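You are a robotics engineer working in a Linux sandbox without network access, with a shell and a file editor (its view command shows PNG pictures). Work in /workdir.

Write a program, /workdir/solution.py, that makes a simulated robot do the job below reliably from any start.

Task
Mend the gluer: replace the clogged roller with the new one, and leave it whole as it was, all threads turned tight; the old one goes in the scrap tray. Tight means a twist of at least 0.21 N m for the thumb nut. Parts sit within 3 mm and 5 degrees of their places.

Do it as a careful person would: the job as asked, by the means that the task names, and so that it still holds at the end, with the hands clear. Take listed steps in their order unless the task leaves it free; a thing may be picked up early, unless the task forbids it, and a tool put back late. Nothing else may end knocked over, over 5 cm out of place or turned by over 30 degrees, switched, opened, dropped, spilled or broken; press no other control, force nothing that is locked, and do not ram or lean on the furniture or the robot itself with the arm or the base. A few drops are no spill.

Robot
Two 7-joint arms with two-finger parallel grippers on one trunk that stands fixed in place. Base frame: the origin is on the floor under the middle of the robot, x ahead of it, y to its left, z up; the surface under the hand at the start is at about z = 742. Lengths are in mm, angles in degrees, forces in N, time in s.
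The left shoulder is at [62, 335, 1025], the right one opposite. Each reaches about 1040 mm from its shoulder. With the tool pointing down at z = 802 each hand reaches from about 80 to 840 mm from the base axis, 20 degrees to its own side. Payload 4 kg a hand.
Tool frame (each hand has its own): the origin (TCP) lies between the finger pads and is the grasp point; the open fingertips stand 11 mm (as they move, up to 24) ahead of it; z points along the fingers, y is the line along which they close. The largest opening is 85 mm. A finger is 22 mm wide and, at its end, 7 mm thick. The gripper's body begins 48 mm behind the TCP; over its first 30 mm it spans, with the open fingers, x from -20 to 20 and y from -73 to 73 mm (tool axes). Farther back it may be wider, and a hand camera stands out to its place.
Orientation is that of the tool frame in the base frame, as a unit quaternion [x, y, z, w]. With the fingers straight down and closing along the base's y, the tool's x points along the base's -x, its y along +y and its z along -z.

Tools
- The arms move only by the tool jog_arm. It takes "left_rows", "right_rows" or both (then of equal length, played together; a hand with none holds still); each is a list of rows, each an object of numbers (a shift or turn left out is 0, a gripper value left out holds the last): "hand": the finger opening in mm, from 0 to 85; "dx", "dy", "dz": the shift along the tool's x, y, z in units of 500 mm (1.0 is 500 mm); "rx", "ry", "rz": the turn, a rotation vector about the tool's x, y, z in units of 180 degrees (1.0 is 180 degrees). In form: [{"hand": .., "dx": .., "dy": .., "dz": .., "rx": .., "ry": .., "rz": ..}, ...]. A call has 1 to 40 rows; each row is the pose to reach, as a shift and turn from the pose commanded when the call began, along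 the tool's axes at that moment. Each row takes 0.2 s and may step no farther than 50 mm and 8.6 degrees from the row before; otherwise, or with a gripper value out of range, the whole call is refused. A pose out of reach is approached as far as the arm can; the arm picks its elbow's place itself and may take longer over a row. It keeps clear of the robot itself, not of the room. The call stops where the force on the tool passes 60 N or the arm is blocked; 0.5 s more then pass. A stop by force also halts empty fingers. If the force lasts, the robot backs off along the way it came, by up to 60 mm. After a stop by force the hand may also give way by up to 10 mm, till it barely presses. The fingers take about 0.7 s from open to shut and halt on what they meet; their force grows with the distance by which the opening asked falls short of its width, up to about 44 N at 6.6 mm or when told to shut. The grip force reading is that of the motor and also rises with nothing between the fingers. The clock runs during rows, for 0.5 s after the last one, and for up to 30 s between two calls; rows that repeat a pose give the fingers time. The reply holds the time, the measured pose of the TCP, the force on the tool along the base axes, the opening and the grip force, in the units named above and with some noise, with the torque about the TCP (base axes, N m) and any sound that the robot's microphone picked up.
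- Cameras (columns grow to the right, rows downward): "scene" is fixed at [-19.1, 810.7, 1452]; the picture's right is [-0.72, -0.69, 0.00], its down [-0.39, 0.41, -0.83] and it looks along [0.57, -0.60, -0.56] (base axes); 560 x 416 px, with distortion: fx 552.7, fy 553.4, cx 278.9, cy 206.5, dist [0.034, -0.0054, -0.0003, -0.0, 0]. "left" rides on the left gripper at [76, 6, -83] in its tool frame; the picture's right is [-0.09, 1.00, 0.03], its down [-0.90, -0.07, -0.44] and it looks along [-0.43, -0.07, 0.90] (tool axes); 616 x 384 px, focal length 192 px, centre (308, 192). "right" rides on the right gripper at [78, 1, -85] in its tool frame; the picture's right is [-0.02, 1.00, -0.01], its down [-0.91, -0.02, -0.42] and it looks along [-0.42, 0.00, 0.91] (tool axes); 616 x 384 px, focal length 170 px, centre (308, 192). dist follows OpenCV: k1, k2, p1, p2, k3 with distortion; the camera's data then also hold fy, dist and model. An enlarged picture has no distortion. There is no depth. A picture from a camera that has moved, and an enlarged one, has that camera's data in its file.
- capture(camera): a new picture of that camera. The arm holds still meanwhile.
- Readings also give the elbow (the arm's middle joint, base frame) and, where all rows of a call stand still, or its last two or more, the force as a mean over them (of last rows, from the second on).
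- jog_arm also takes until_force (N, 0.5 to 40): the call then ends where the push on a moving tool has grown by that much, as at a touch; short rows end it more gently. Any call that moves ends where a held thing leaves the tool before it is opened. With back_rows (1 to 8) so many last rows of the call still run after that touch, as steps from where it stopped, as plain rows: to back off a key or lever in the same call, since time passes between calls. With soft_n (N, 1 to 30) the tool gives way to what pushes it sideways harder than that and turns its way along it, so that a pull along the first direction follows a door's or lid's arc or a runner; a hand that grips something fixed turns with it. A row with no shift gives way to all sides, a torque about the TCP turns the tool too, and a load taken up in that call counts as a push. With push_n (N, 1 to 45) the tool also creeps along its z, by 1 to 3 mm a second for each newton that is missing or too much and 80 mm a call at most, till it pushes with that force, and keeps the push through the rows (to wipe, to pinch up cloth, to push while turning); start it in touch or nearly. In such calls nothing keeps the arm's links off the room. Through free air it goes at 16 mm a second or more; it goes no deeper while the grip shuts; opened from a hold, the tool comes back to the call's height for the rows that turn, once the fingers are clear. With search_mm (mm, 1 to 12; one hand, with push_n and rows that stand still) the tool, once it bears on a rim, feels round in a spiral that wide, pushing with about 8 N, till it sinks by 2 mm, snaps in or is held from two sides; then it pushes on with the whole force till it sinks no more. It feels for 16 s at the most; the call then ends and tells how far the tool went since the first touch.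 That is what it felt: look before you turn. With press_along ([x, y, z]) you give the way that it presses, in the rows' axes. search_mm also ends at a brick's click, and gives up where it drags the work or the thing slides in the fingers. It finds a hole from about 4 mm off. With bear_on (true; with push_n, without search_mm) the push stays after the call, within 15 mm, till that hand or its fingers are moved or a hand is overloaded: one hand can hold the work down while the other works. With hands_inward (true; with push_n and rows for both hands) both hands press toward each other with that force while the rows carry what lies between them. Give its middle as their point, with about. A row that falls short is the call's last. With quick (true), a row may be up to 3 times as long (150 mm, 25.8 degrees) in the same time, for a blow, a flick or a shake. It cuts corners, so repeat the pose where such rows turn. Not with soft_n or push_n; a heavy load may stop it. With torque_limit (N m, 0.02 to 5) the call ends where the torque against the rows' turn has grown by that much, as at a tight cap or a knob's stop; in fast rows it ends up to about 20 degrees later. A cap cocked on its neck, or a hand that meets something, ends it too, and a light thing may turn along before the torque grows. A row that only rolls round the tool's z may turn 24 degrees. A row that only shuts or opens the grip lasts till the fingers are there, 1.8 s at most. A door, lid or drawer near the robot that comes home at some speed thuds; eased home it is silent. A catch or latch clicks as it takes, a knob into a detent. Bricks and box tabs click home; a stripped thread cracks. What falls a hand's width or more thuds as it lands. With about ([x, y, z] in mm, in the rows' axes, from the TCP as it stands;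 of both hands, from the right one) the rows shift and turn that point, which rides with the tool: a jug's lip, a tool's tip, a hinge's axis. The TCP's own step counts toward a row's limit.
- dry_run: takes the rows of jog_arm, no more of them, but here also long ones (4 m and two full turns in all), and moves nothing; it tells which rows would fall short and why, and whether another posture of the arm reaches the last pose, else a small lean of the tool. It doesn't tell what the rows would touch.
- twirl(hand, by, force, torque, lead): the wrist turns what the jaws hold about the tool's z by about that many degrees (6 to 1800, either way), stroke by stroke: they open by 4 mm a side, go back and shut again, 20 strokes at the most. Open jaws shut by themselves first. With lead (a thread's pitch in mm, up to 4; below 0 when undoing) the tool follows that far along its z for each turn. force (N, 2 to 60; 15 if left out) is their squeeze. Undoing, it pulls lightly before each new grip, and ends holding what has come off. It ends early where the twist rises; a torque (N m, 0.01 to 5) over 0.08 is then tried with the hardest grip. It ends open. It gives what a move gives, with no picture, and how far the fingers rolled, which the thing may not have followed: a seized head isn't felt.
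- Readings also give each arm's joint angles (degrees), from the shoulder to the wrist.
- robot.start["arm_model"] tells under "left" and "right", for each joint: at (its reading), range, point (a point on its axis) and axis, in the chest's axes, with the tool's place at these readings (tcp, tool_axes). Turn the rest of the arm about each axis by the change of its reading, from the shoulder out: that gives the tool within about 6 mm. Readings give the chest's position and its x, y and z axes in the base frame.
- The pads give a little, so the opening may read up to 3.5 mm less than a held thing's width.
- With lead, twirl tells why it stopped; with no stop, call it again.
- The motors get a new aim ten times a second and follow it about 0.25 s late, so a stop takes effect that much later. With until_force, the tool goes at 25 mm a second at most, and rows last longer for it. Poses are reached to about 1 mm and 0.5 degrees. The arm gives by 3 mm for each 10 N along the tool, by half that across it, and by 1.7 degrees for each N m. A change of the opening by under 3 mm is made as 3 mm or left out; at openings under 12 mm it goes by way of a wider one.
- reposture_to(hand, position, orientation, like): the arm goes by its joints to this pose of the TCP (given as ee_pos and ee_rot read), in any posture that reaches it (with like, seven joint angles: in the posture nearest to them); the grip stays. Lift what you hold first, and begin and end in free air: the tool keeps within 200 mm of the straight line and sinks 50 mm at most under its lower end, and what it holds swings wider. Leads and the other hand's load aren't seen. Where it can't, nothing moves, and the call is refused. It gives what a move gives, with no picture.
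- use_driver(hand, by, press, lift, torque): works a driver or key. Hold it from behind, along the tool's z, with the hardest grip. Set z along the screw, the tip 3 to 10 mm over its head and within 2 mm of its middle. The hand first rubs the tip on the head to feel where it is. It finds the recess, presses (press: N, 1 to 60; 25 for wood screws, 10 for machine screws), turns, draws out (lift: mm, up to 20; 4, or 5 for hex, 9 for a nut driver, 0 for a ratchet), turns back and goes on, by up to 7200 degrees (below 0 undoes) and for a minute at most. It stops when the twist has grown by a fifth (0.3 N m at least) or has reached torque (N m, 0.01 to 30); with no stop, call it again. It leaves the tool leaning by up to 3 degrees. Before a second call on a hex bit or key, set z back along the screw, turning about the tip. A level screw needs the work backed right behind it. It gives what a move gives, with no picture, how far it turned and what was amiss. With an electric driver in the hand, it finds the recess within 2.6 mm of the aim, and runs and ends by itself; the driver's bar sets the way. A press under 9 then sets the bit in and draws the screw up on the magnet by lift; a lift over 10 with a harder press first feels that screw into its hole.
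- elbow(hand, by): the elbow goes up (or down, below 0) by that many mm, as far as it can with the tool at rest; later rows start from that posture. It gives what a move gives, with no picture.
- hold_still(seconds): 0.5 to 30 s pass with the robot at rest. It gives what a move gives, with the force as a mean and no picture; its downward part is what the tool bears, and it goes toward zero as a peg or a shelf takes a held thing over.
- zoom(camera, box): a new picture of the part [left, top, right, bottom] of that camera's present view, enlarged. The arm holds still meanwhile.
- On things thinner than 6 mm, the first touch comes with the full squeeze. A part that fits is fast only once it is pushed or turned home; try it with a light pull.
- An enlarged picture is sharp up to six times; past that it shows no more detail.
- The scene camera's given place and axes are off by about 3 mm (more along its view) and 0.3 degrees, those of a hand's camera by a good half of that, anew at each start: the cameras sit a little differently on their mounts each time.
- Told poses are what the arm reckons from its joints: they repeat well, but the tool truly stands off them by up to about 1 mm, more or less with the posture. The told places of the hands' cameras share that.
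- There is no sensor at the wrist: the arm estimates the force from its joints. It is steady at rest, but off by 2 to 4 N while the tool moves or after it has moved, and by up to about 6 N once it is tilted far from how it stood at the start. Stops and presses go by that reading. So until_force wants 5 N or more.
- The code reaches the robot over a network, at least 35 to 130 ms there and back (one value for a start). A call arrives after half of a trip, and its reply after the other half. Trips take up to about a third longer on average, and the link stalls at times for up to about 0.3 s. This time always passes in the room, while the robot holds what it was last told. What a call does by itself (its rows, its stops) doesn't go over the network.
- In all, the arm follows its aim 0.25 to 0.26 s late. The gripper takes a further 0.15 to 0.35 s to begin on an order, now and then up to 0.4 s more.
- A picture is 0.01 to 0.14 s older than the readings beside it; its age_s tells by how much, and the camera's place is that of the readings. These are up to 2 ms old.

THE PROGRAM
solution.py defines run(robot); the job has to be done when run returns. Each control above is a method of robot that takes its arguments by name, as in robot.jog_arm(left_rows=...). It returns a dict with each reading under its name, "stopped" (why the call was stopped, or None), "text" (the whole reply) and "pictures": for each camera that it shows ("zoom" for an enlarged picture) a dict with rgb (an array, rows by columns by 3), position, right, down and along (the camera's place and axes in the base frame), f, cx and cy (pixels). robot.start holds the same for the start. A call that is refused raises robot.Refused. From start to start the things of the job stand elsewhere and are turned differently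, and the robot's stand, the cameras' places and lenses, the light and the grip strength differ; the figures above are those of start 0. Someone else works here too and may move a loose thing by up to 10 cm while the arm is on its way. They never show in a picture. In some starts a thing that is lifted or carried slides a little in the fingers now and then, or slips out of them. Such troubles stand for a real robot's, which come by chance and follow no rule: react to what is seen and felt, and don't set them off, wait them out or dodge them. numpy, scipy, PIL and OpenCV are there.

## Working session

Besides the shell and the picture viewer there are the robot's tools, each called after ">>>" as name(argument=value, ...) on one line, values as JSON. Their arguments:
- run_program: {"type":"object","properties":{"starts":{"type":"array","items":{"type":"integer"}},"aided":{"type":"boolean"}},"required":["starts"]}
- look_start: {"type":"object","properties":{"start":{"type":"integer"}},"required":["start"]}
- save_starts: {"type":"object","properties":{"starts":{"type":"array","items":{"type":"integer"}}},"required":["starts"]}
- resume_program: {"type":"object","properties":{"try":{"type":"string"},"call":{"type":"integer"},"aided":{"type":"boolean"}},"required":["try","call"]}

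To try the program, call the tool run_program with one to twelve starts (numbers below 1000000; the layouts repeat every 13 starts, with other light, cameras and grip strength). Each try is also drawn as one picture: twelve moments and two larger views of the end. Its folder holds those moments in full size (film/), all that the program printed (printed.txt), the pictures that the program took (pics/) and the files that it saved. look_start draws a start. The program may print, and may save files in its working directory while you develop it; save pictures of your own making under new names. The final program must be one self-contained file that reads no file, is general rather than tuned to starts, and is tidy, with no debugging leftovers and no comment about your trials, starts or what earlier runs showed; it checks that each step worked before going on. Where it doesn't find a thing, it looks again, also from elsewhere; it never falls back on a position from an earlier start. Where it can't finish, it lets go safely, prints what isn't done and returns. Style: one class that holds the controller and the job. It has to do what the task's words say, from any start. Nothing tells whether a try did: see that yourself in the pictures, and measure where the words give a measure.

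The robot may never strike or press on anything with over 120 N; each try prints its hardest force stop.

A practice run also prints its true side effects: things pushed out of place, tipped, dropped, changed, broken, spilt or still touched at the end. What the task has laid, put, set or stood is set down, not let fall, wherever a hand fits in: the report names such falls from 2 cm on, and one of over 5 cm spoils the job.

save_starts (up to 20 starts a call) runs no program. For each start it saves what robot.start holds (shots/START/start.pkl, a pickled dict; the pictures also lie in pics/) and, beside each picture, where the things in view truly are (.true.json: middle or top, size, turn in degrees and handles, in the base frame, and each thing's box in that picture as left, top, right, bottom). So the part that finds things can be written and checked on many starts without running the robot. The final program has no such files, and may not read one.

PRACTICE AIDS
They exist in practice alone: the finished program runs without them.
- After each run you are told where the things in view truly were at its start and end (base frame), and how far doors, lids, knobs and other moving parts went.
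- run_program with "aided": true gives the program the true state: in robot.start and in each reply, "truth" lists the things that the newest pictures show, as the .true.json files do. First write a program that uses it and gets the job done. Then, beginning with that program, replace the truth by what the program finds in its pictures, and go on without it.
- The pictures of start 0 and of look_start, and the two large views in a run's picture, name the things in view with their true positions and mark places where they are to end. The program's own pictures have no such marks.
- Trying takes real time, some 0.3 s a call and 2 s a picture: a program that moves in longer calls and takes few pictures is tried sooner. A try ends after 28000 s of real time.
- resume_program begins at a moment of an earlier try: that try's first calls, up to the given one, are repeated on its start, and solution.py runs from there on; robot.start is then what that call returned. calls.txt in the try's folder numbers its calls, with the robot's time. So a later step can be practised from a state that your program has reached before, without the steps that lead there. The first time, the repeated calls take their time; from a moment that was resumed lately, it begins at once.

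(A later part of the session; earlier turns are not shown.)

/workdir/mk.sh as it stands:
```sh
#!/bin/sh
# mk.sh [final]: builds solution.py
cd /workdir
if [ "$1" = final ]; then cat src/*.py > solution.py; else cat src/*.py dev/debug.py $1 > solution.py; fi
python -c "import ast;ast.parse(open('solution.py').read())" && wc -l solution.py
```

```bash
cd /workdir && cat src/90_job.py dev/debug.py dev/lib.py dev/ed.py dev/m.py
```

```text
    # ------------------------------------------------------------------------------------------------ handling

    def take(self, part, goal):
        """Picks a part up, out of its seat or off the bench, in a way that suits its goal."""
        for _ in range(4):
            if part.lost:
                self.find(part)
            arm, grip = self.choose_grip(part, goal)
            self.use(arm)
            if not arm.calibrated:
                self.calibrate_camera()
            self.travel(raised(part.pose @ grip, HOVER), opening=part.width + 30)
            if self.sight(part, part.pose, 4):
                break
            part.lost = not part.seated
        else:
            raise RuntimeError(f"the {part.name} is not where it was seen")
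        grasp = part.pose @ grip
        self.move(raised(grasp, HOVER))
        self.set_opening(part.width + 14)
        self.settle(raised(grasp, HOVER - 10), 0.5)
        self.move(grasp, stride=5, until_force=9)
        self.clamp(part, inverse(grip))
        if part.threaded and part.seated:
            self.unscrew(part)
        lift, part.seated = part.entry + 6 if part.seated else 20, False
        self.move(raised(self.tool(), lift), stride=5, until_force=30)

    def clamp(self, part, in_hand):
        self.set_opening(0)
        if abs(self.reading("grip_width") - part.width) > 4:
            raise RuntimeError(f"the fingers did not close on the {part.name}")
        self.held, part.in_hand = part, in_hand

    def release(self, rise=0.0):
        part, self.held = self.held, None
        self.set_opening(part.width + 14)
        if rise:
            self.move(raised(self.tool(), rise), stride=25)

    def lower(self, goal):
        """Lowers the held part to a pose till it is borne. Returns how far above that pose it is then."""
        end = goal @ inverse(self.held.in_hand)
        stopped = self.tool()[2, 3] > end[2, 3] + 6 and self.glide(raised(end, 3), stride=4, until_force=7)
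        if not (stopped or self.glide(raised(end, -9), stride=1.2, until_force=6)):
            return -np.inf
        return self.tool()[2, 3] - end[2, 3]

    def park(self, near):
        """Sets the held part down on bare bench, not far from a point."""
        part = self.held
        for _ in range(6):
            spot = self.reachable(self.free_spots(near))
            if spot is None:
                break
            self.travel(raised(spot @ inverse(part.in_hand), HOVER + 15))
            self.check_hold()
            self.overview()
            if self.is_free(spot):
                self.move(raised(spot @ inverse(part.in_hand), 25), stride=15)
                if abs(self.lower(spot)) < 4:
                    part.pose = raised(part.pose, spot[2, 3] - part.pose[2, 3])
                    self.release(HOVER)
                    return
                self.bare &= np.linalg.norm(self.grid[..., :2] - spot[:2, 3], axis=2) > 60
        raise RuntimeError(f"there is no room for the {part.name}")

    def scrap_place(self):
        return raised(level_frame(self.tray.pose), TRAY_FLOOR + ROLLER_RADIUS * self.gluer.scale)

    def scrap(self, goal):
        """Lays the held roller in the scrap tray."""
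        part, before = self.held, self.scrap_place()
        self.travel(raised(goal @ inverse(part.in_hand), HOVER))
        self.check_hold()
        if not self.sight(self.tray, self.tray.pose, 8):
            self.tray.lost = True
            raise RuntimeError("the scrap tray has been moved")
        goal = self.scrap_place() @ inverse(before) @ goal
        self.move(raised(goal @ inverse(part.in_hand), HOVER - 5))
        if abs(self.lower(goal)) > 5:
            raise RuntimeError(f"the {part.name} does not reach the tray's floor")
        self.release(HOVER)
        if not (self.sight(part, part.pose, 10) and length((part.pose - goal)[:2, 3]) < 40):
            raise RuntimeError(f"the {part.name} does not lie in the tray")

    def insert(self, goal):
        """Lowers the held part into its seat, lined up by sight and, where it catches, by feel."""
        part = self.held
        seat = inverse(self.gluer.pose) @ goal
        floor = THREAD * self.gluer.scale * part.threaded
        self.travel(raised(goal @ inverse(part.in_hand), part.entry + 10))
        for offset in [(0, 0), (0, 0), *0.9 * circle(1, 2), *1.8 * circle(1, 2), *1.2 * circle(1, 6)[[1, 2, 4, 5]]]:
            view = self.check_hold()
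            goal = self.gluer_in(view, goal) @ seat
            aim = shift(*self.tool()[:2, :2] @ offset) @ goal
            self.move(raised(aim @ inverse(part.in_hand), part.entry + 10))
            self.settle(raised(aim @ inverse(part.in_hand), part.entry + 2))
            above = self.lower(raised(aim, floor))
            if abs(above) < 2.5:
                break
            self.move(raised(goal @ inverse(part.in_hand), part.entry + 10), stride=5, until_force=30)
        else:
            raise RuntimeError(f"the {part.name} does not go into its seat")
        part.seated = True
        if part.threaded:
            self.screw_down(part, goal)
        self.release(HOVER)
        part.pose = goal
        self.confirm_seat(part, seat)

    def gluer_in(self, view, place):
        """The gluer's pose as this view has it near a place, which cancels what the arm and camera are off by."""
        pose, support = fit(self.gluer.shape, self.gluer.pose, [view], [1, 1, 0.5, 0.1, 0.1, 0.2], 3,
                            self.bodies(self.gluer), level_frame(place))
        return pose if support > SEEN else self.gluer.pose

    def confirm_seat(self, part, seat):
        if not self.sight(part, part.pose, 4):
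            raise RuntimeError(f"the {part.name} is not to be seen in its seat")
        miss = inverse(self.gluer.pose @ seat) @ part.pose
        if length(miss[:3, 3]) > 2.5:
            raise RuntimeError(f"the {part.name} sits {length(miss[:3, 3]):.1f} mm off its place")

    # ------------------------------------------------------------------------------------------------- threads

    def twist(self, angle, lead=0.0, stride=23.9, **options):
        """Rolls the tool clockwise, as seen from above, and advances it by the lead for each turn."""
        shares = np.linspace(0, angle, 2 + int(abs(angle) / stride))[1:]
        return self.jog([np.array([0, 0, lead * share / 360, 0, 0, share]) for share in shares], **options)

    def regrip(self, nut, place, roll):
        """Lets go of a nut that sits on its stud, and grips it anew with the wrist at that roll."""
        self.release()
        self.twist(self.roll(self.arm, self.tool()) - roll)
        grip = nut.grips[0][0]
        centred = shift(*place[:3, 3]) @ turn(z=heading(self.tool()[:3, 0])) @ grip
        if not self.is_at(centred, 1.3):
            self.settle(centred, 0.8)
        self.clamp(nut, inverse(grip))

    def comes_off(self):
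        """Pulls lightly at the held nut."""
        before = self.tool()[2, 3]
        self.jog([np.array([0, 0, -3, 0, 0, 0])] * 2)
        if self.tool()[2, 3] - before > 2.0:
            return True
        self.jog([np.array([0, 0, 3, 0, 0, 0])])
        return False

    def unscrew(self, nut):
        scale, place = self.gluer.scale, nut.pose
        end = (self.gluer.pose @ nut.seat)[2, 3] + THREAD * scale
        for _ in range(16):
            angle = SWEEP - self.roll(self.arm, self.tool())
            self.twist(-angle, PITCH * scale)
            place = raised(place, min(PITCH * scale * angle / 360, end - place[2, 3]))
            if place[2, 3] > end - 3 and self.comes_off():
                return
            self.regrip(nut, place, -SWEEP)
        raise RuntimeError(f"the {nut.name} does not come off")

    def screw_down(self, nut, seat):
        """Starts the held nut on its thread, runs it down and tightens it."""
        pitch, start = PITCH * self.gluer.scale, self.tool()
        angles = np.arange(0, self.roll(self.arm, start) + SWEEP, 8.0)
        self.follow([start] + [raised(turn_about(seat[:3, 3], (0, 0, -angle)) @ start, -1.5 - pitch * angle / 360) for angle in angles])
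        height = THREAD * self.gluer.scale - pitch * angles.max(initial=0) / 360
        for _ in range(16):
            self.regrip(nut, raised(seat, max(height, 0)), SWEEP)
            stopped = self.twist(2 * SWEEP, pitch, torque_limit=0.25)
            height -= pitch * (SWEEP - self.roll(self.arm, self.tool())) / 360
            if stopped or height < -pitch:
                self.regrip(nut, raised(seat, max(height, 0)), 45)
                if self.tighten():
                    return
        raise RuntimeError(f"the {nut.name} does not get tight")

    def tighten(self):
        """Turns the held nut on slowly. True once it has borne well over the twist that counts as tight."""
        return bool(self.twist(90, stride=3, torque_limit=1.6 * TIGHT))

    # ------------------------------------------------------------------------------------------------- the job

    def bring(self, part, place=None, put=None):
        """Takes a part and puts it at the pose that place() gives, or else aside. Starts over after a mishap."""
        aside = apply(self.gluer.pose, (120, -130, 0))
        for _ in range(6):
            try:
                self.free_hand()
                if self.tray.lost:
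                    self.find(self.tray)
                goal = place() if place else None
                self.take(part, goal)
                end = self.reachable(self.variants(part, goal))
                if end is not None:
                    return put(end)
                self.park(aside if goal is None else goal[:3, 3])
                if goal is None:
                    return None
            except RuntimeError as mishap:
                print(f"Once more: {mishap}.")
        raise RuntimeError(f"the {part.name} could not be brought to its place")

    def free_hand(self):
        """After a mishap: sets down what the hand still holds, and opens it."""
        if self.held and self.held.seated:
            self.release(HOVER)
        elif self.held:
            self.park(self.held.pose[:3, 3])

    def mend(self):
        self.survey()
        for name in reversed(STACK):
            self.bring(self.parts[name])
        self.bring(self.parts["clogged roller"], self.scrap_place, self.scrap)
        for name in ["new roller", *STACK]:
            part = self.parts[name]
            self.bring(part, lambda: self.gluer.pose @ part.seat, self.insert)

    def run(self):
        try:
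            self.mend()
        except RuntimeError as failure:
            print(f"Not finished: {failure}.")
        for arm in self.arms:
            self.rest(arm)


def run(robot):
    GluerMender(robot).run()


# ======================= dev hooks =======================
import time as _time, pickle as _pickle, sys as _sys, traceback as _tb
np.set_printoptions(precision=2, suppress=True, linewidth=220)
_M = GluerMender; _log = open('log.txt', 'w'); _me = [None]; _n = [0]; _calls = [0]
def _say(*a):
    print(f"[{_calls[0]} {_me[0].state['clock']:.0f}]", *a, file=_log, flush=True)
def _p(T): return f"{T[:3,3].round(1)}{Rotation.from_matrix(T[:3,:3]).as_euler('ZYX',degrees=True).round(1)}"
def _draw(v, bodies, name, others=()):
    im = v.rgb[:, :, ::-1].copy()
    for (sh, p), c in zip(bodies, [(255, 0, 255), (0, 255, 255)][-len(bodies):]):
        for u in project(v, outline(sh, p, v, others)[0])[0]:
            cv2.circle(im, tuple(int(x) for x in np.round(u * 16)), 10, c, -1, cv2.LINE_AA, 4)
    cv2.putText(im, name, (4, 376), 0, 0.5, (0, 255, 255), 1)
    return im
def _slim(v): return {k: x for k, x in vars(v).items() if k in ('rgb', 'axes', 'f', 'eye', 'centre', 'size', 'tool')}
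_fit = fit
def fit(shape, pose, views, spread, reach, others=(), frame=None):
    r = _fit(shape, pose, views, spread, reach, others, frame)
    m = _me[0]; who = _sys._getframe(1).f_code.co_name
    things = [m.gluer, m.tray, *m.parts.values()]
    name = min([t for t in things if t.shape is shape], key=lambda t: length((t.pose - pose)[:3, 3]))
    name = getattr(name, 'name', 'gluer')
    f = level_frame(pose) if frame is None else frame
    d = np.r_[f[:3, :3].T @ (r[0] - pose)[:3, 3], f[:3, :3].T @ rotation_of(r[0] @ inverse(pose))]
    _n[0] += 1
    _say(f'  fit{_n[0]} {who} {name} reach {reach} sup {r[1]:.2f} d', d.round(2))
    cv2.imwrite(f'f{_n[0]:03d}.jpg', _draw(views[0], [(shape, r[0])], f'{who} {name} {r[1]:.2f}', others))
    v = views[0]
    if not hasattr(v, 'saved'):
        v.saved = True
        _pickle.dump(dict(view=_slim(v), w=float(m.reading('grip_width')), name=name, pose=pose, result=r, scale=m.gluer.scale, who=who,
                          poses={getattr(t, 'name', 'gluer'): t.pose for t in things if not t.lost}), open(f'f{_n[0]:03d}.pkl', 'wb'))
    return r
_cal = calibrate
def calibrate(shape, others, pose, scale, views, reach, mount=None):
    r = _cal(shape, others, pose, scale, views, reach, mount)
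    _say('  calibrate', _p(r[0]), 'scale %.4f sup %.2f' % (r[1], r[3]), '' if mount is None else f'mount {apply(r[2], _me[0].arm.lens.eye) - _me[0].arm.lens.eye} {rotation_of(r[2])}')
    if mount is not None:
        S = r[0] @ stretch(*[r[1]] * 3)
        cv2.imwrite(f'cal_{_me[0].arm.side}.jpg', np.hstack([_draw(remounted(v, r[2]), [(shape, S)], '', [(o, S @ s) for o, s in others]) for v in views]))
        _pickle.dump(([_slim(v) for v in views], pose, scale), open(f'cal_{_me[0].arm.side}.pkl', 'wb'))
    return r
def _wrap(name, before=None, after=None):
    f = getattr(_M, name)
    def g(self, *a, **k):
        if before: _say(name, before(self, *a, **k))
        try: r = f(self, *a, **k)
        except RuntimeError as e:
            if not hasattr(e, 'said'): e.said = 1; _say('!!', name, e)
            raise
        if after: _say(' ', name, '->', after(self, r, *a, **k))
        return r
    setattr(_M, name, g)
_call = _M.call; _raw = open('raw.txt', 'w')
def _c(self, control, **k):
    r = _call(self, control, **k); _calls[0] += 1
    fr = _sys._getframe(1); names = []
    while fr and len(names) < 6:
        if fr.f_code.co_name not in ('g', 'jog', 'follow'): names.append(fr.f_code.co_name)
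        fr = fr.f_back
    rows = k.get(self.arm.side + '_rows')
    print(_calls[0], '%.1f' % self.state['clock'], self.arm.side[0], control, '<'.join(names[:3]), len(rows) if rows else '', _p(self.tool() @ DOWN), 'F', self.reading('force'), 'M', self.reading('moment'), 'w', self.reading('grip_width'), self.reading('grasp_force'), 'j', self.reading('joint angles').round().astype(int), r or '', self.state.pop('sound', '') or '', file=_raw, flush=True)
    return r
_M.call = _c
def _snap(self):
    d = {k: v for k, v in vars(self).items() if k not in ('robot', 'state')}
    _pickle.dump(d, open(f'snap{_calls[0]}.pkl', 'wb')) if False else None
_wrap('bring', before=lambda s, p, *a: '=== ' + p.name)
_wrap('find', before=lambda s, p, *a: p.name, after=lambda s, r, p, *a: _p(p.pose))
_wrap('choose_grip', after=lambda s, r, p, g: f'{r[0].side} {_p(p.pose @ r[1] @ DOWN)} roll {s.roll(r[0], p.pose @ r[1]):.0f} strain {s.strain(r[0], p.pose @ r[1]):.0f} clash {s.clash(r[0], p.pose @ r[1], p):.0f}')
_wrap('lower', after=lambda s, r, g, *a, **k: f'{r:.2f} miss {(s.held.pose - g)[:2, 3]} F {s.reading("force")} at {_p(inverse(s.gluer.pose) @ g)}')
_wrap('comes_off', after=lambda s, r: r)
_wrap('tighten', after=lambda s, r, *a: r)
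for _k in ('take', 'park', 'insert', 'scrap', 'survey'): _wrap(_k)
_ch = _M.chart
def _chart(self, view):
    _ch(self, view); cv2.imwrite('bare.png', self.bare[::-1, ::-1].astype(np.uint8) * 255)
_M.chart = _chart
def run(robot):
    t0 = _time.time(); m = _me[0] = _M(robot)
    try: m.run()
    except Exception: print(_tb.format_exc()[-900:])
    print('calls', _calls[0], 'clock', m.state['clock'], 'real', round(_time.time() - t0), 'cpu', round(_time.process_time()))
def _dump(self, name):
    d = {k: v for k, v in vars(self).items() if k not in ('robot', 'state', 'overviews')}
    d['overviews'] = [_slim(v) for v in self.overviews]
    _pickle.dump(d, open(name, 'wb'))
    return ''
_wrap('survey', after=lambda s, r: _dump(s, 'survey.pkl'))
import pickle,sys,json,os,glob
exec(compile(''.join(open(_f).read() for _f in sorted(glob.glob('/workdir/src/*.py'))),'/workdir/solution.py','exec'))
np.set_printoptions(precision=2,suppress=True,linewidth=200)
def draw(v,bodies,sc=1.0,name=''):
    im=cv2.resize(v.rgb[:,:,::-1],None,fx=sc,fy=sc,interpolation=cv2.INTER_CUBIC)
    for i,(sh,p) in enumerate(bodies):
        P,_=outline(sh,p,v,bodies[:i]+bodies[i+1:])
        for u in project(v,P)[0]:
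            u=((u+0.5)*sc-0.5); cv2.circle(im,tuple(np.round(u*16).astype(int)),10,[(0,255,255),(255,0,255),(0,0,255),(255,255,0)][i%4],-1,cv2.LINE_AA,4)
    cv2.putText(im,name,(4,14),0,0.5,(0,255,255),1)
    return im
def sheet(ims,cols,out):
    H=max(i.shape[0] for i in ims); W=max(i.shape[1] for i in ims)
    ims=[np.pad(i,((0,H-i.shape[0]),(0,W-i.shape[1]),(0,0))) for i in ims]
    while len(ims)%cols: ims.append(ims[0]*0)
    cv2.imwrite(out,np.vstack([np.hstack(ims[i:i+cols]) for i in range(0,len(ims),cols)]))
def start(i): return pickle.load(open(f'/workdir/shots/{i}/start.pkl','rb'))
def truth(i):
    out={}
    for j in range(i%13,40,13):
        for c in ('scene','left','right'):
            for t in json.load(open(f'/workdir/shots/{j}/pics/000_{c}.true.json'))['things']:
                if 'centre' in t: out.setdefault(t['name'],t)
    b=out['bridge bar']; s=(b['size'][0]/174+out['new roller']['size'][0]/166.4)/2
    return out,shift(b['centre'][0],b['centre'][1],b['centre'][2]-115.8*s)@turn(z=b['yaw']),s
def tool_of(s,h):
    T=np.eye(4); T[:3,:3]=Rotation.from_quat(s[h+'_ee_rot']).as_matrix(); T[:3,3]=s[h+'_ee_pos']; return T
def start_views(s,cams=('left','right','scene')):
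    return [make_view(s['pictures'][h],*((tool_of(s,h),85) if h!='scene' else ())) for h in cams]
def unslim(d,w=85):
    v=Record(**d); v.smooth=cv2.GaussianBlur(v.rgb.astype(np.float32),(0,0),1.0)
    v.screens=[] if v.tool is None else [(Record(solids=hand_solids(w)),v.tool)]
    return v
def loadfit(path):
    d=Record(**pickle.load(open(path,'rb'))); d.view=unslim(d.view,d.w); return d
def cam(v):
    C=np.eye(4); C[:3,:3]=v.axes; C[:3,3]=v.eye; return C
def six(T): return np.r_[T[:3,3],rotation_of(T)]
def sub(name, *pairs):
    import glob
    f, = glob.glob(f'/workdir/src/{name}*.py') if name[0].isdigit() else [name]
    s = open(f).read()
    for a, b in zip(pairs[::2], pairs[1::2]):
        if isinstance(a, tuple):
            i = s.index(a[0]); j = s.index(a[1], i + 1) if a[1] else len(s)
            s = s[:i] + b + s[j:]
        else:
            assert s.count(a) == 1, (f, s.count(a), a)
            s = s.replace(a, b)
    open(f, 'w').write(s)
import sys, cv2, numpy as np
# montage: m.py out cols scale files...
out, cols, sc = sys.argv[1], int(sys.argv[2]), float(sys.argv[3])
ims = []
for f in sys.argv[4:]:
    im = cv2.imread(f)
    im = cv2.resize(im, None, fx=sc, fy=sc, interpolation=cv2.INTER_CUBIC if sc > 1 else cv2.INTER_AREA)
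    cv2.putText(im, '/'.join(f.split('/')[-3:]).replace('.png','').replace('runs/','').replace('pics/',''), (4, 14), 0, 0.45, (0, 255, 255), 1)
    ims.append(im)
H = max(i.shape[0] for i in ims); W = max(i.shape[1] for i in ims)
rows = -(-len(ims) // cols)
M = np.zeros((rows * H, cols * W, 3), np.uint8)
for k, im in enumerate(ims):
    M[(k // cols) * H:(k // cols) * H + im.shape[0], (k % cols) * W:(k % cols) * W + im.shape[1]] = im
cv2.imwrite(out, M)
```

```bash
cd /workdir && ./mk.sh && ls runs && nproc && free -g
```

```text
1340 solution.py
002_start0
003_start0
004_start0
005_start0
006_start0
007_start0
008_start0
010_start0
011_start0
012_start1
012_start11
012_start2
012_start4
012_start5
012_start6
012_start7
012_start9
2
               total        used        free      shared  buff/cache   available
Mem:               3           0           3           0           0           3
Swap:              0           0           0
```

View /workdir/start0/pics/000_scene.png

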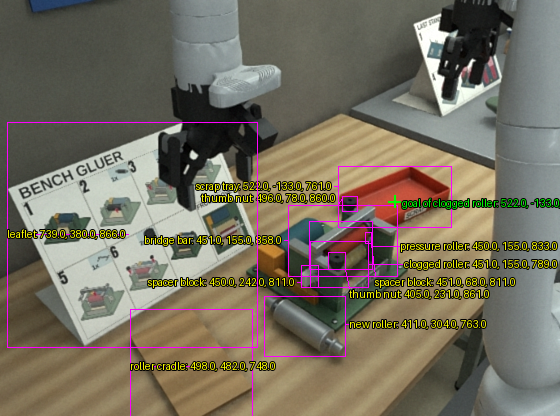

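>>> run_program(starts=[0,2,7])

```text
start 0: the program ran to its end; ended at 877 s after 511 calls; force stops 0; side effects: none; picture: runs/013_start0/film.png
truly, at the start (base frame, mm): new roller middle [411.0, 304.0, 763.0], turned -180.0 degrees; pressure roller middle [450.0, 155.0, 833.0], turned -90.0 degrees; spacer block middle [451.0, 68.0, 811.0], turned -90.0 degrees; spacer block middle [450.0, 242.0, 811.0], turned 90.0 degrees; bridge bar middle [451.0, 155.0, 858.0], turned -90.0 degrees; thumb nut middle [496.0, 78.0, 860.0], turned -90.0 degrees; thumb nut middle [405.0, 231.0, 861.0], turned -1.0 degrees; clogged roller middle [451.0, 155.0, 789.0], turned -90.0 degrees; scrap tray top [522.0, -133.0, 746.0], turned -101.0 degrees; roller cradle middle [498.0, 482.0, 748.0], turned -101.0 degrees; scrap tray middle [522.0, -133.0, 761.0], turned -101.0 degrees; leaflet middle [739.0, 380.0, 866.0], turned -91.0 degrees
truly, at the end (base frame, mm): new roller middle [451.0, 155.0, 789.0], turned -90.0 degrees; pressure roller middle [451.0, 154.0, 833.0], turned -90.0 degrees; spacer block middle [451.0, 67.0, 811.0], turned -90.0 degrees; spacer block middle [450.0, 243.0, 811.0], turned 90.0 degrees; bridge bar middle [452.0, 154.0, 858.0], turned -89.0 degrees; thumb nut middle [496.0, 78.0, 862.0], turned -118.0 degrees; thumb nut middle [405.0, 231.0, 860.0], turned -84.0 degrees; clogged roller middle [525.0, -132.0, 767.0], turned -101.0 degrees; scrap tray top [522.0, -133.0, 746.0], turned -101.0 degrees; right pegged last middle [501.0, -705.0, 782.0], turned 3.0 degrees; right punched insole middle [311.0, -746.0, 758.0], turned -88.0 degrees; roller cradle middle [498.0, 482.0, 748.0], turned -101.0 degrees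; insole rest middle [316.0, -746.0, 749.0], turned 0.0 degrees; left pegged last middle [502.0, -800.0, 782.0], turned -3.0 degrees
calls 511 clock 877.4 real 621 cpu 20

start 2: the program ran to its end; ended at 995 s after 552 calls; force stops 0; side effects: none; picture: runs/013_start2/film.png
truly, at the start (base frame, mm): new roller middle [572.0, 193.0, 760.0], turned 68.0 degrees; pressure roller middle [527.0, -100.0, 827.0], turned -91.0 degrees; spacer block middle [525.0, -191.0, 804.0], turned -91.0 degrees; spacer block middle [528.0, -8.0, 804.0], turned 89.0 degrees; bridge bar middle [527.0, -100.0, 854.0], turned -91.0 degrees; thumb nut middle [574.0, -181.0, 856.0], turned 33.0 degrees; thumb nut middle [481.0, -18.0, 856.0], turned 98.0 degrees; clogged roller middle [527.0, -100.0, 782.0], turned -91.0 degrees; scrap tray top [633.0, -402.0, 736.0], turned -72.0 degrees; scrap tray middle [633.0, -402.0, 751.0], turned -72.0 degrees
truly, at the end (base frame, mm): new roller middle [527.0, -100.0, 782.0], turned 89.0 degrees; pressure roller middle [527.0, -99.0, 827.0], turned -91.0 degrees; spacer block middle [526.0, -192.0, 804.0], turned -91.0 degrees; spacer block middle [528.0, -7.0, 804.0], turned 89.0 degrees; bridge bar middle [527.0, -99.0, 854.0], turned -91.0 degrees; thumb nut middle [574.0, -181.0, 856.0], turned 104.0 degrees; thumb nut middle [481.0, -18.0, 856.0], turned -17.0 degrees; clogged roller middle [633.0, -399.0, 758.0], turned -72.0 degrees; scrap tray top [633.0, -402.0, 736.0], turned -72.0 degrees
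Once more: the left spacer slipped out of the fingers.
Once more: the pressure roller slipped out of the fingers.
calls 552 clock 995.3 real 713 cpu 23

start 7: the program ran to its end; ended at 1016 s after 553 calls; force stops 0; side effects: none; picture: runs/013_start7/film.png
truly, at the start (base frame, mm): new roller middle [558.0, 711.0, 771.0], turned -131.0 degrees; pressure roller middle [509.0, 411.0, 844.0], turned -97.0 degrees; spacer block middle [497.0, 312.0, 820.0], turned -97.0 degrees; spacer block middle [521.0, 510.0, 820.0], turned 83.0 degrees; bridge bar middle [510.0, 411.0, 873.0], turned -97.0 degrees; thumb nut middle [551.0, 317.0, 877.0], turned -159.0 degrees; thumb nut middle [469.0, 504.0, 876.0], turned -97.0 degrees; clogged roller middle [509.0, 411.0, 795.0], turned -97.0 degrees; scrap tray top [583.0, 90.0, 745.0], turned -113.0 degrees; scrap tray middle [583.0, 90.0, 759.0], turned -113.0 degrees; roller cradle middle [583.0, 738.0, 747.0], turned -131.0 degrees; leaflet middle [866.0, 651.0, 878.0], turned -103.0 degrees
truly, at the end (base frame, mm): new roller middle [510.0, 410.0, 795.0], turned 83.0 degrees; pressure roller middle [509.0, 411.0, 844.0], turned -97.0 degrees; spacer block middle [498.0, 311.0, 820.0], turned -97.0 degrees; spacer block middle [522.0, 510.0, 820.0], turned 83.0 degrees; bridge bar middle [510.0, 412.0, 873.0], turned -97.0 degrees; thumb nut middle [551.0, 317.0, 876.0], turned -114.0 degrees; thumb nut middle [469.0, 504.0, 876.0], turned 120.0 degrees; clogged roller middle [585.0, 92.0, 769.0], turned -113.0 degrees; left pegged last middle [447.0, -544.0, 781.0], turned -10.0 degrees; right pegged last middle [459.0, -450.0, 781.0], turned -4.0 degrees; right punched insole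 middle [265.0, -467.0, 756.0], turned -95.0 degrees; insole rest middle [270.0, -467.0, 747.0], turned -7.0 degrees; left punched insole middle [245.0, -676.0, 756.0], turned -99.0 degrees; insole rest middle [240.0, -675.0, 747.0], turned -7.0 degrees
calls 553 clock 1016.0 real 734 cpu 19
```

```bash
cd /workdir && cat runs/013_start0/log.txt | cut -c1-170
```

```text
[14 21]   calibrate [451.1 154.9 743.3][-90.   0.  -0.] scale 0.9926 sup 0.75 
[14 21]   calibrate [451.1 154.9 743.1][-90.   0.  -0.] scale 0.9932 sup 0.75 
[14 21]   calibrate [451.1 154.9 743. ][-90.   0.  -0.] scale 0.9937 sup 0.75 
[14 21]   calibrate [451.2 155.  740.9][-90.   0.   0.] scale 1.0013 sup 0.73 mount [ 1.24  1.83 -0.17] [ 0.05 -0.07 -0.05]
[14 21] find scrap tray
[17 32]   fit1 sight scrap tray reach 12 sup 0.93 d [ 0.78  3.68 -0.04 -0.    0.   -1.26]
[17 32]   find -> [ 524.7 -133.4  740.9][-101.3    0.     0. ]
[17 32] find new roller
[20 37]   fit2 sight new roller reach 12 sup 0.62 d [-0.11 -0.1  -0.33  0.    0.1   0.29]
[20 37]   find -> [412.3 304.1 761.3][-179.7    0.1    0. ]
[20 37]   survey -> 
[20 37] bring === right nut
[20 37]   choose_grip -> left [496.6  78.4 878.4][-30.   0.   0.] roll 1 strain 0 clash 0
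[22 41]   fit3 sight right nut reach 4 sup 0.78 d [ 0.15  0.35  0.67  0.03 -0.48 -5.26]
[50 102]   comes_off -> False
[56 115]   comes_off -> False
[62 126]   comes_off -> False
[68 138]   comes_off -> False
[73 151]   comes_off -> True
[78 157]   fit4 check_hold right nut reach 2 sup 0.84 d [-0.07  0.06 -0.13  0.17 -0.15 -0.05]
[78 157]   fit5 check_hold right nut reach 10 sup 0.84 d [ 0.03  0.06 -0.28  0.16 -0.31 -0.05]
[82 162]   lower -> 0.03 miss [ 0.02 -0.51] F [ 0.3 -0.3  0.1] at [ 119.9 -130.1    9.5][90.  0. -0.]
[84 165] bring === left nut
[84 165]   choose_grip -> left [405.8 231.6 878.4][-30.   0.   0.] roll -13 strain 0 clash 0
[87 167]   fit6 sight left nut reach 4 sup 0.80 d [-0.08  0.05  1.77 -0.05  0.24 -3.2 ]
[112 220]   comes_off -> False
[118 231]   comes_off -> False
[124 243]   comes_off -> False
[129 254]   comes_off -> True
[134 261]   fit7 check_hold left nut reach 2 sup 0.83 d [ 0.12  0.09 -0.06  0.12  0.46 -0.05]
[134 261]   fit8 check_hold left nut reach 10 sup 0.83 d [ 0.19  0.09 -0.08  0.11  1.08 -0.05]
[138 266]   lower -> 0.55 miss [ 0.08 -0.28] F [ 1.3 -0.1 -0.5] at [ 179.9 -105.1    9.5][45.  0. -0.]
[140 268] bring === bridge
[140 268]   choose_grip -> left [451.2 155.  879.8][-90.   0.   0.] roll -65 strain 2 clash 0
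[143 272]   fit9 sight bridge reach 4 sup 0.76 d [-0.94  1.33 -0.21 -0.31 -0.14 -0.06]
[153 287]   fit10 check_hold bridge reach 2 sup 0.80 d [ 0.34  0.13 -0.15  0.27  0.25  0.08]
[153 287]   fit11 check_hold bridge reach 10 sup 0.80 d [ 0.34  0.14 -0.28  0.25  0.23  0.08]
[157 292]   lower -> -0.48 miss [ 0.19 -0.25] F [ 0.9 -1.  -1.3] at [ 314.9 -130.2    0. ][ 0. -0. -0.]
[159 294] bring === pressure roller
[159 294]   choose_grip -> left [451.2 155.  841.6][-90.   0.   0.] roll -65 strain 2 clash 0
[163 299]   fit12 sight pressure roller reach 4 sup 0.69 d [ 1.58 -0.47  0.98 -0.01  1.22  0.05]
[172 311]   fit13 check_hold pressure roller reach 2 sup 0.57 d [ 0.27  0.48  0.62 -0.04  0.5  -0.49]
[172 311]   fit14 check_hold pressure roller reach 10 sup 0.58 d [-0.75  0.17  2.2  -0.02 -0.08 -0.34]
[176 315]   lower -> 1.94 miss [-0.32  0.21] F [ 0.7  0.8 -2.7] at [  -5.1 -155.    20.7][ 0. -0. -0.]
[178 318] bring === right spacer
[178 318]   choose_grip -> left [451.2  52.4 827.7][90. -0. -0.] roll 126 strain 8 clash 10
[183 325]   fit15 sight right spacer reach 4 sup 0.79 d [ 0.17 -0.12  0.1   0.1   1.25  0.07]
[195 344]   fit16 check_hold right spacer reach 2 sup 0.76 d [-0.17  0.36  0.29 -0.08 -0.08  0.25]
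[195 344]   fit17 check_hold right spacer reach 10 sup 0.76 d [-0.25  0.35  0.48 -0.08 -0.04  0.25]
[199 349]   lower -> 0.46 miss [ 0.17 -0.11] F [1.  2.5 0.9] at [190.  -30.1  12.4][180.   0.   0.]
[201 352] bring === left spacer
[201 352]   choose_grip -> left [451.1 257.6 827.7][-90.   0.   0.] roll -79 strain 2 clash 10
[205 356]   fit18 sight left spacer reach 4 sup 0.79 d [ 1.24  0.84 -0.32 -0.04  1.1  -0.05]
[216 372]   fit19 check_hold left spacer reach 2 sup 0.87 d [ 0.58 -0.04  0.08  0.09  0.08 -0.31]
[216 372]   fit20 check_hold left spacer reach 10 sup 0.72 d [ -2.74   0.13  -0.74  -0.16 -24.48  -0.27]
[220 377]   lower -> 0.19 miss [ 0.15 -0.53] F [ 0.4  0.2 -0.7] at [ 174.9 -160.1   12.4][-90.  -0.   0.]
[222 379] bring === clogged roller
[222 379]   choose_grip -> left [451.2 155.  798.3][-90.   0.   0.] roll -65 strain 2 clash 0
[226 385]   fit21 sight clogged roller reach 4 sup 0.76 d [-0.3  -0.2  -0.17 -0.01 -0.02 -0.06]
[235 400]   fit22 check_hold clogged roller reach 2 sup 0.75 d [-0.17 -0.01 -0.22  0.    0.16  0.21]
[235 400]   fit23 check_hold clogged roller reach 10 sup 0.59 d [ 0.61  0.13  0.47 -0.04 -2.53 -0.18]
[236 400]   fit24 sight scrap tray reach 8 sup 0.85 d [-2.2  -0.72  0.38 -0.   -0.   -0.03]
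[239 406]   lower -> 0.14 miss [ 0.44 -0.09] F [ 4.1  0.8 -2.6] at [286.2  73.   24.6][-11.3  -0.   -0. ]
[242 408]   fit25 sight clogged roller reach 10 sup 0.66 d [ 2.13  0.61  0.93 -0.01  1.33  0.11]
[242 408] bring === new roller
[242 408]   choose_grip -> left [412.2 306.7 771. ][  0.3  -0.1 -15. ] roll -8 strain 15 clash 1
[246 414]   fit26 sight new roller reach 4 sup 0.72 d [ 1.09 -0.25  0.24  0.    0.24  0.16]
[257 430]   fit27 check_hold new roller reach 2 sup 0.71 d [ 0.09  0.08  0.07 -0.02 -0.09  0.03]
[257 430]   fit28 check_hold new roller reach 10 sup 0.71 d [ 0.07  0.06  0.14 -0.01 -0.1   0.05]
[257 430]   fit29 gluer_in gluer reach 3 sup 0.76 d [ 0.13 -0.32  0.04  0.05  0.06 -0.01]
[262 440]   lower -> -0.38 miss [ 0.29 -0.12] F [ 1.1  0.8 -3.3] at [ 0.2 -0.4 47.4][ -0.    0.1 -15. ]
[265 442]   fit30 sight new roller reach 4 sup 0.75 d [ 0.14  0.49 -0.28 -0.   -0.05 -0.02]
[265 442] bring === left spacer
[265 442]   choose_grip -> left [265.2 -20.6 770.7][ 0.2 -0.4  0.1] roll 61 strain 2 clash 5
[269 448]   fit31 sight left spacer reach 4 sup 0.86 d [-0.94 -0.32  0.21 -0.04 -0.52  0.04]
[280 463]   fit32 check_hold left spacer reach 2 sup 0.78 d [ 0.59 -0.06 -0.15 -0.02 -0.01 -0.46]
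[280 463]   fit33 check_hold left spacer reach 10 sup 0.78 d [ 0.65 -0.05 -0.29 -0.01 -0.08 -0.47]
[280 463]   fit34 gluer_in gluer reach 3 sup 0.69 d [-0.02  0.66 -0.38  0.04 -0.01 -0.12]
[284 471]   lower -> -0.30 miss [-0.05  0.15] F [-0.3 -0.3 -0.2] at [-76.6  -0.4  68.8][179.9  -0.    0. ]
[287 473]   fit35 sight left spacer reach 4 sup 0.78 d [ 0.8   0.28 -0.02 -0.05  1.04  0.2 ]
[287 473] bring === right spacer
[287 473]   choose_grip -> left [421.3  -9.1 770.9][-89.8   0.   -0.2] roll -46 strain 2 clash 1
[291 479]   fit36 sight right spacer reach 4 sup 0.85 d [-0.23 -0.4   0.05 -0.   -0.4   0.02]
[303 498]   fit37 check_hold right spacer reach 2 sup 0.76 d [ 0.21  0.25  0.23 -0.11  0.02  0.26]
[303 498]   fit38 check_hold right spacer reach 10 sup 0.76 d [ 0.16  0.24  0.35 -0.11  0.22  0.27]
[303 498]   fit39 gluer_in gluer reach 3 sup 0.77 d [-0.06  0.27  0.4   0.09  0.13 -0.01]
[308 508]   lower -> -0.42 miss [0.07 0.33] F [ 0.9 -0.3  2.2] at [76.7  0.1 69.4][-0.   0.1  0.1]
[311 511]   fit40 sight right spacer reach 4 sup 0.80 d [ 0.16  0.21 -0.05  0.15  2.75  0.05]
[311 511] bring === pressure roller
[311 511]   choose_grip -> left [295.8 160.2 771.6][-90.2  -0.    0.1] roll -53 strain 2 clash 3
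[316 519]   fit41 sight pressure roller reach 4 sup 0.07 d [-1.24 -1.27  0.15  0.    0.2  -0.65]
[316 519] find pressure roller
[320 524]   fit42 sight pressure roller reach 12 sup 0.73 d [-0.73  0.82  0.36 -0.01 -0.11 -0.99]
[320 524]   find -> [287.5 224.1 762. ][-81.   -0.1  -0. ]
[320 524]   choose_grip -> left [290.1 224.5 771.7][-81.   -0.1 -15. ] roll -63 strain 17 clash 1
[323 530]   fit43 sight pressure roller reach 4 sup 0.79 d [-1.2   0.28 -0.17  0.   -0.08  0.03]
[333 543]   fit44 check_hold pressure roller reach 2 sup 0.76 d [ 0.35  0.17  0.19 -0.02 -0.11 -0.2 ]
[333 543]   fit45 check_hold pressure roller reach 10 sup 0.59 d [ 2.29  0.21  0.22 -0.03 -1.27 -0.32]
[333 543]   fit46 gluer_in gluer reach 3 sup 0.70 d [-0.   -0.38  0.   -0.04  0.01  0.08]
[337 551]   lower -> 0.78 miss [ 0.51 -0.31] F [1.9 1.3 0.3] at [ 0.  -0.3 90.7][ 0.1  0.  15. ]
[340 553]   fit47 sight pressure roller reach 4 sup 0.79 d [ 0.58  0.15 -0.55 -0.01 -0.08  0.08]
[340 553] bring === bridge
[340 553]   choose_grip -> left [ 321.3 -160.2  779.1][-90.   -0.1   0.1] roll -28 strain 1 clash 1
[344 558]   fit48 sight bridge reach 4 sup 0.87 d [ 0.55  0.17  0.07  0.08 -0.1   0.08]
[355 572]   fit49 check_hold bridge reach 2 sup 0.76 d [-0.79  0.28  0.23  0.17 -0.33  0.14]
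[355 572]   fit50 check_hold bridge reach 10 sup 0.76 d [-0.79  0.26  0.43  0.17 -0.28  0.14]
[355 572]   fit51 gluer_in gluer reach 3 sup 0.72 d [-0.09 -0.16 -0.24 -0.02  0.    0.01]
[360 580]   lower -> 0.45 miss [ 0.43 -0.07] F [ 1.1 -0.5 -0.6] at [ -0.1  -0.1 100.4][ 0.  0. -0.]
[363 582]   fit52 sight bridge reach 4 sup 0.76 d [ 0.36  1.5   0.05 -0.42 -0.19  0.22]
[363 582] bring === left nut
[363 582]   choose_grip -> left [346.3 -25.3 770. ][-75.2   0.   -0.1] roll -24 strain 1 clash 1
[366 585]   fit53 sight left nut reach 4 sup 0.81 d [ 0.5   0.21  1.03 -0.09 -0.25 11.87]
[378 602]   fit54 check_hold left nut reach 2 sup 0.79 d [-0.47  0.23  0.15 -0.04 -0.2   0.  ]
[378 602]   fit55 check_hold left nut reach 10 sup 0.68 d [  1.99   0.54  -4.14   0.1  -30.52  -0.05]
[378 602]   fit56 gluer_in gluer reach 3 sup 0.92 d [-0.24  0.13  0.07 -0.05 -0.06 -0.05]
[383 609]   lower -> -0.50 miss [ 0.06 -0.28] F [0.4 0.7 3.2] at [-76.7 -45.7 125.9][119.9  -0.1  -0. ]
[397 644]   tighten -> False
[434 730]   tighten -> False
[443 743]   tighten -> True
[446 746]   fit57 sight left nut reach 4 sup 0.80 d [ 0.41 -0.24  0.76  0.05 -0.37 -7.93]
[446 746] bring === right nut
[446 746]   choose_grip -> left [321.1  34.5 770. ][-29.8  -0.2   0.2] roll 20 strain 1 clash 1
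[449 751]   fit58 sight right nut reach 4 sup 0.80 d [ 0.31 -0.5   1.17 -0.15 -0.24  4.8 ]
[459 763]   fit59 check_hold right nut reach 2 sup 0.77 d [-0.45  0.16  0.05  0.13 -0.29 -0.03]
[459 763]   fit60 check_hold right nut reach 10 sup 0.77 d [-0.71  0.14  0.33  0.14 -0.68 -0.01]
[459 763]   fit61 gluer_in gluer reach 3 sup 0.71 d [-0.26  0.08 -0.03 -0.04 -0.06  0.07]
[464 770]   lower -> 0.01 miss [ 0.63 -0.35] F [ 0.7 -1.4  2.9] at [ 76.4  45.1 125.9][90.1 -0.1 -0. ]
[475 798]   tighten -> False
[507 871]   tighten -> True
[510 874]   fit62 sight right nut reach 4 sup 0.76 d [ 0.19  0.06  1.55 -0.22  0.02 11.84]
```

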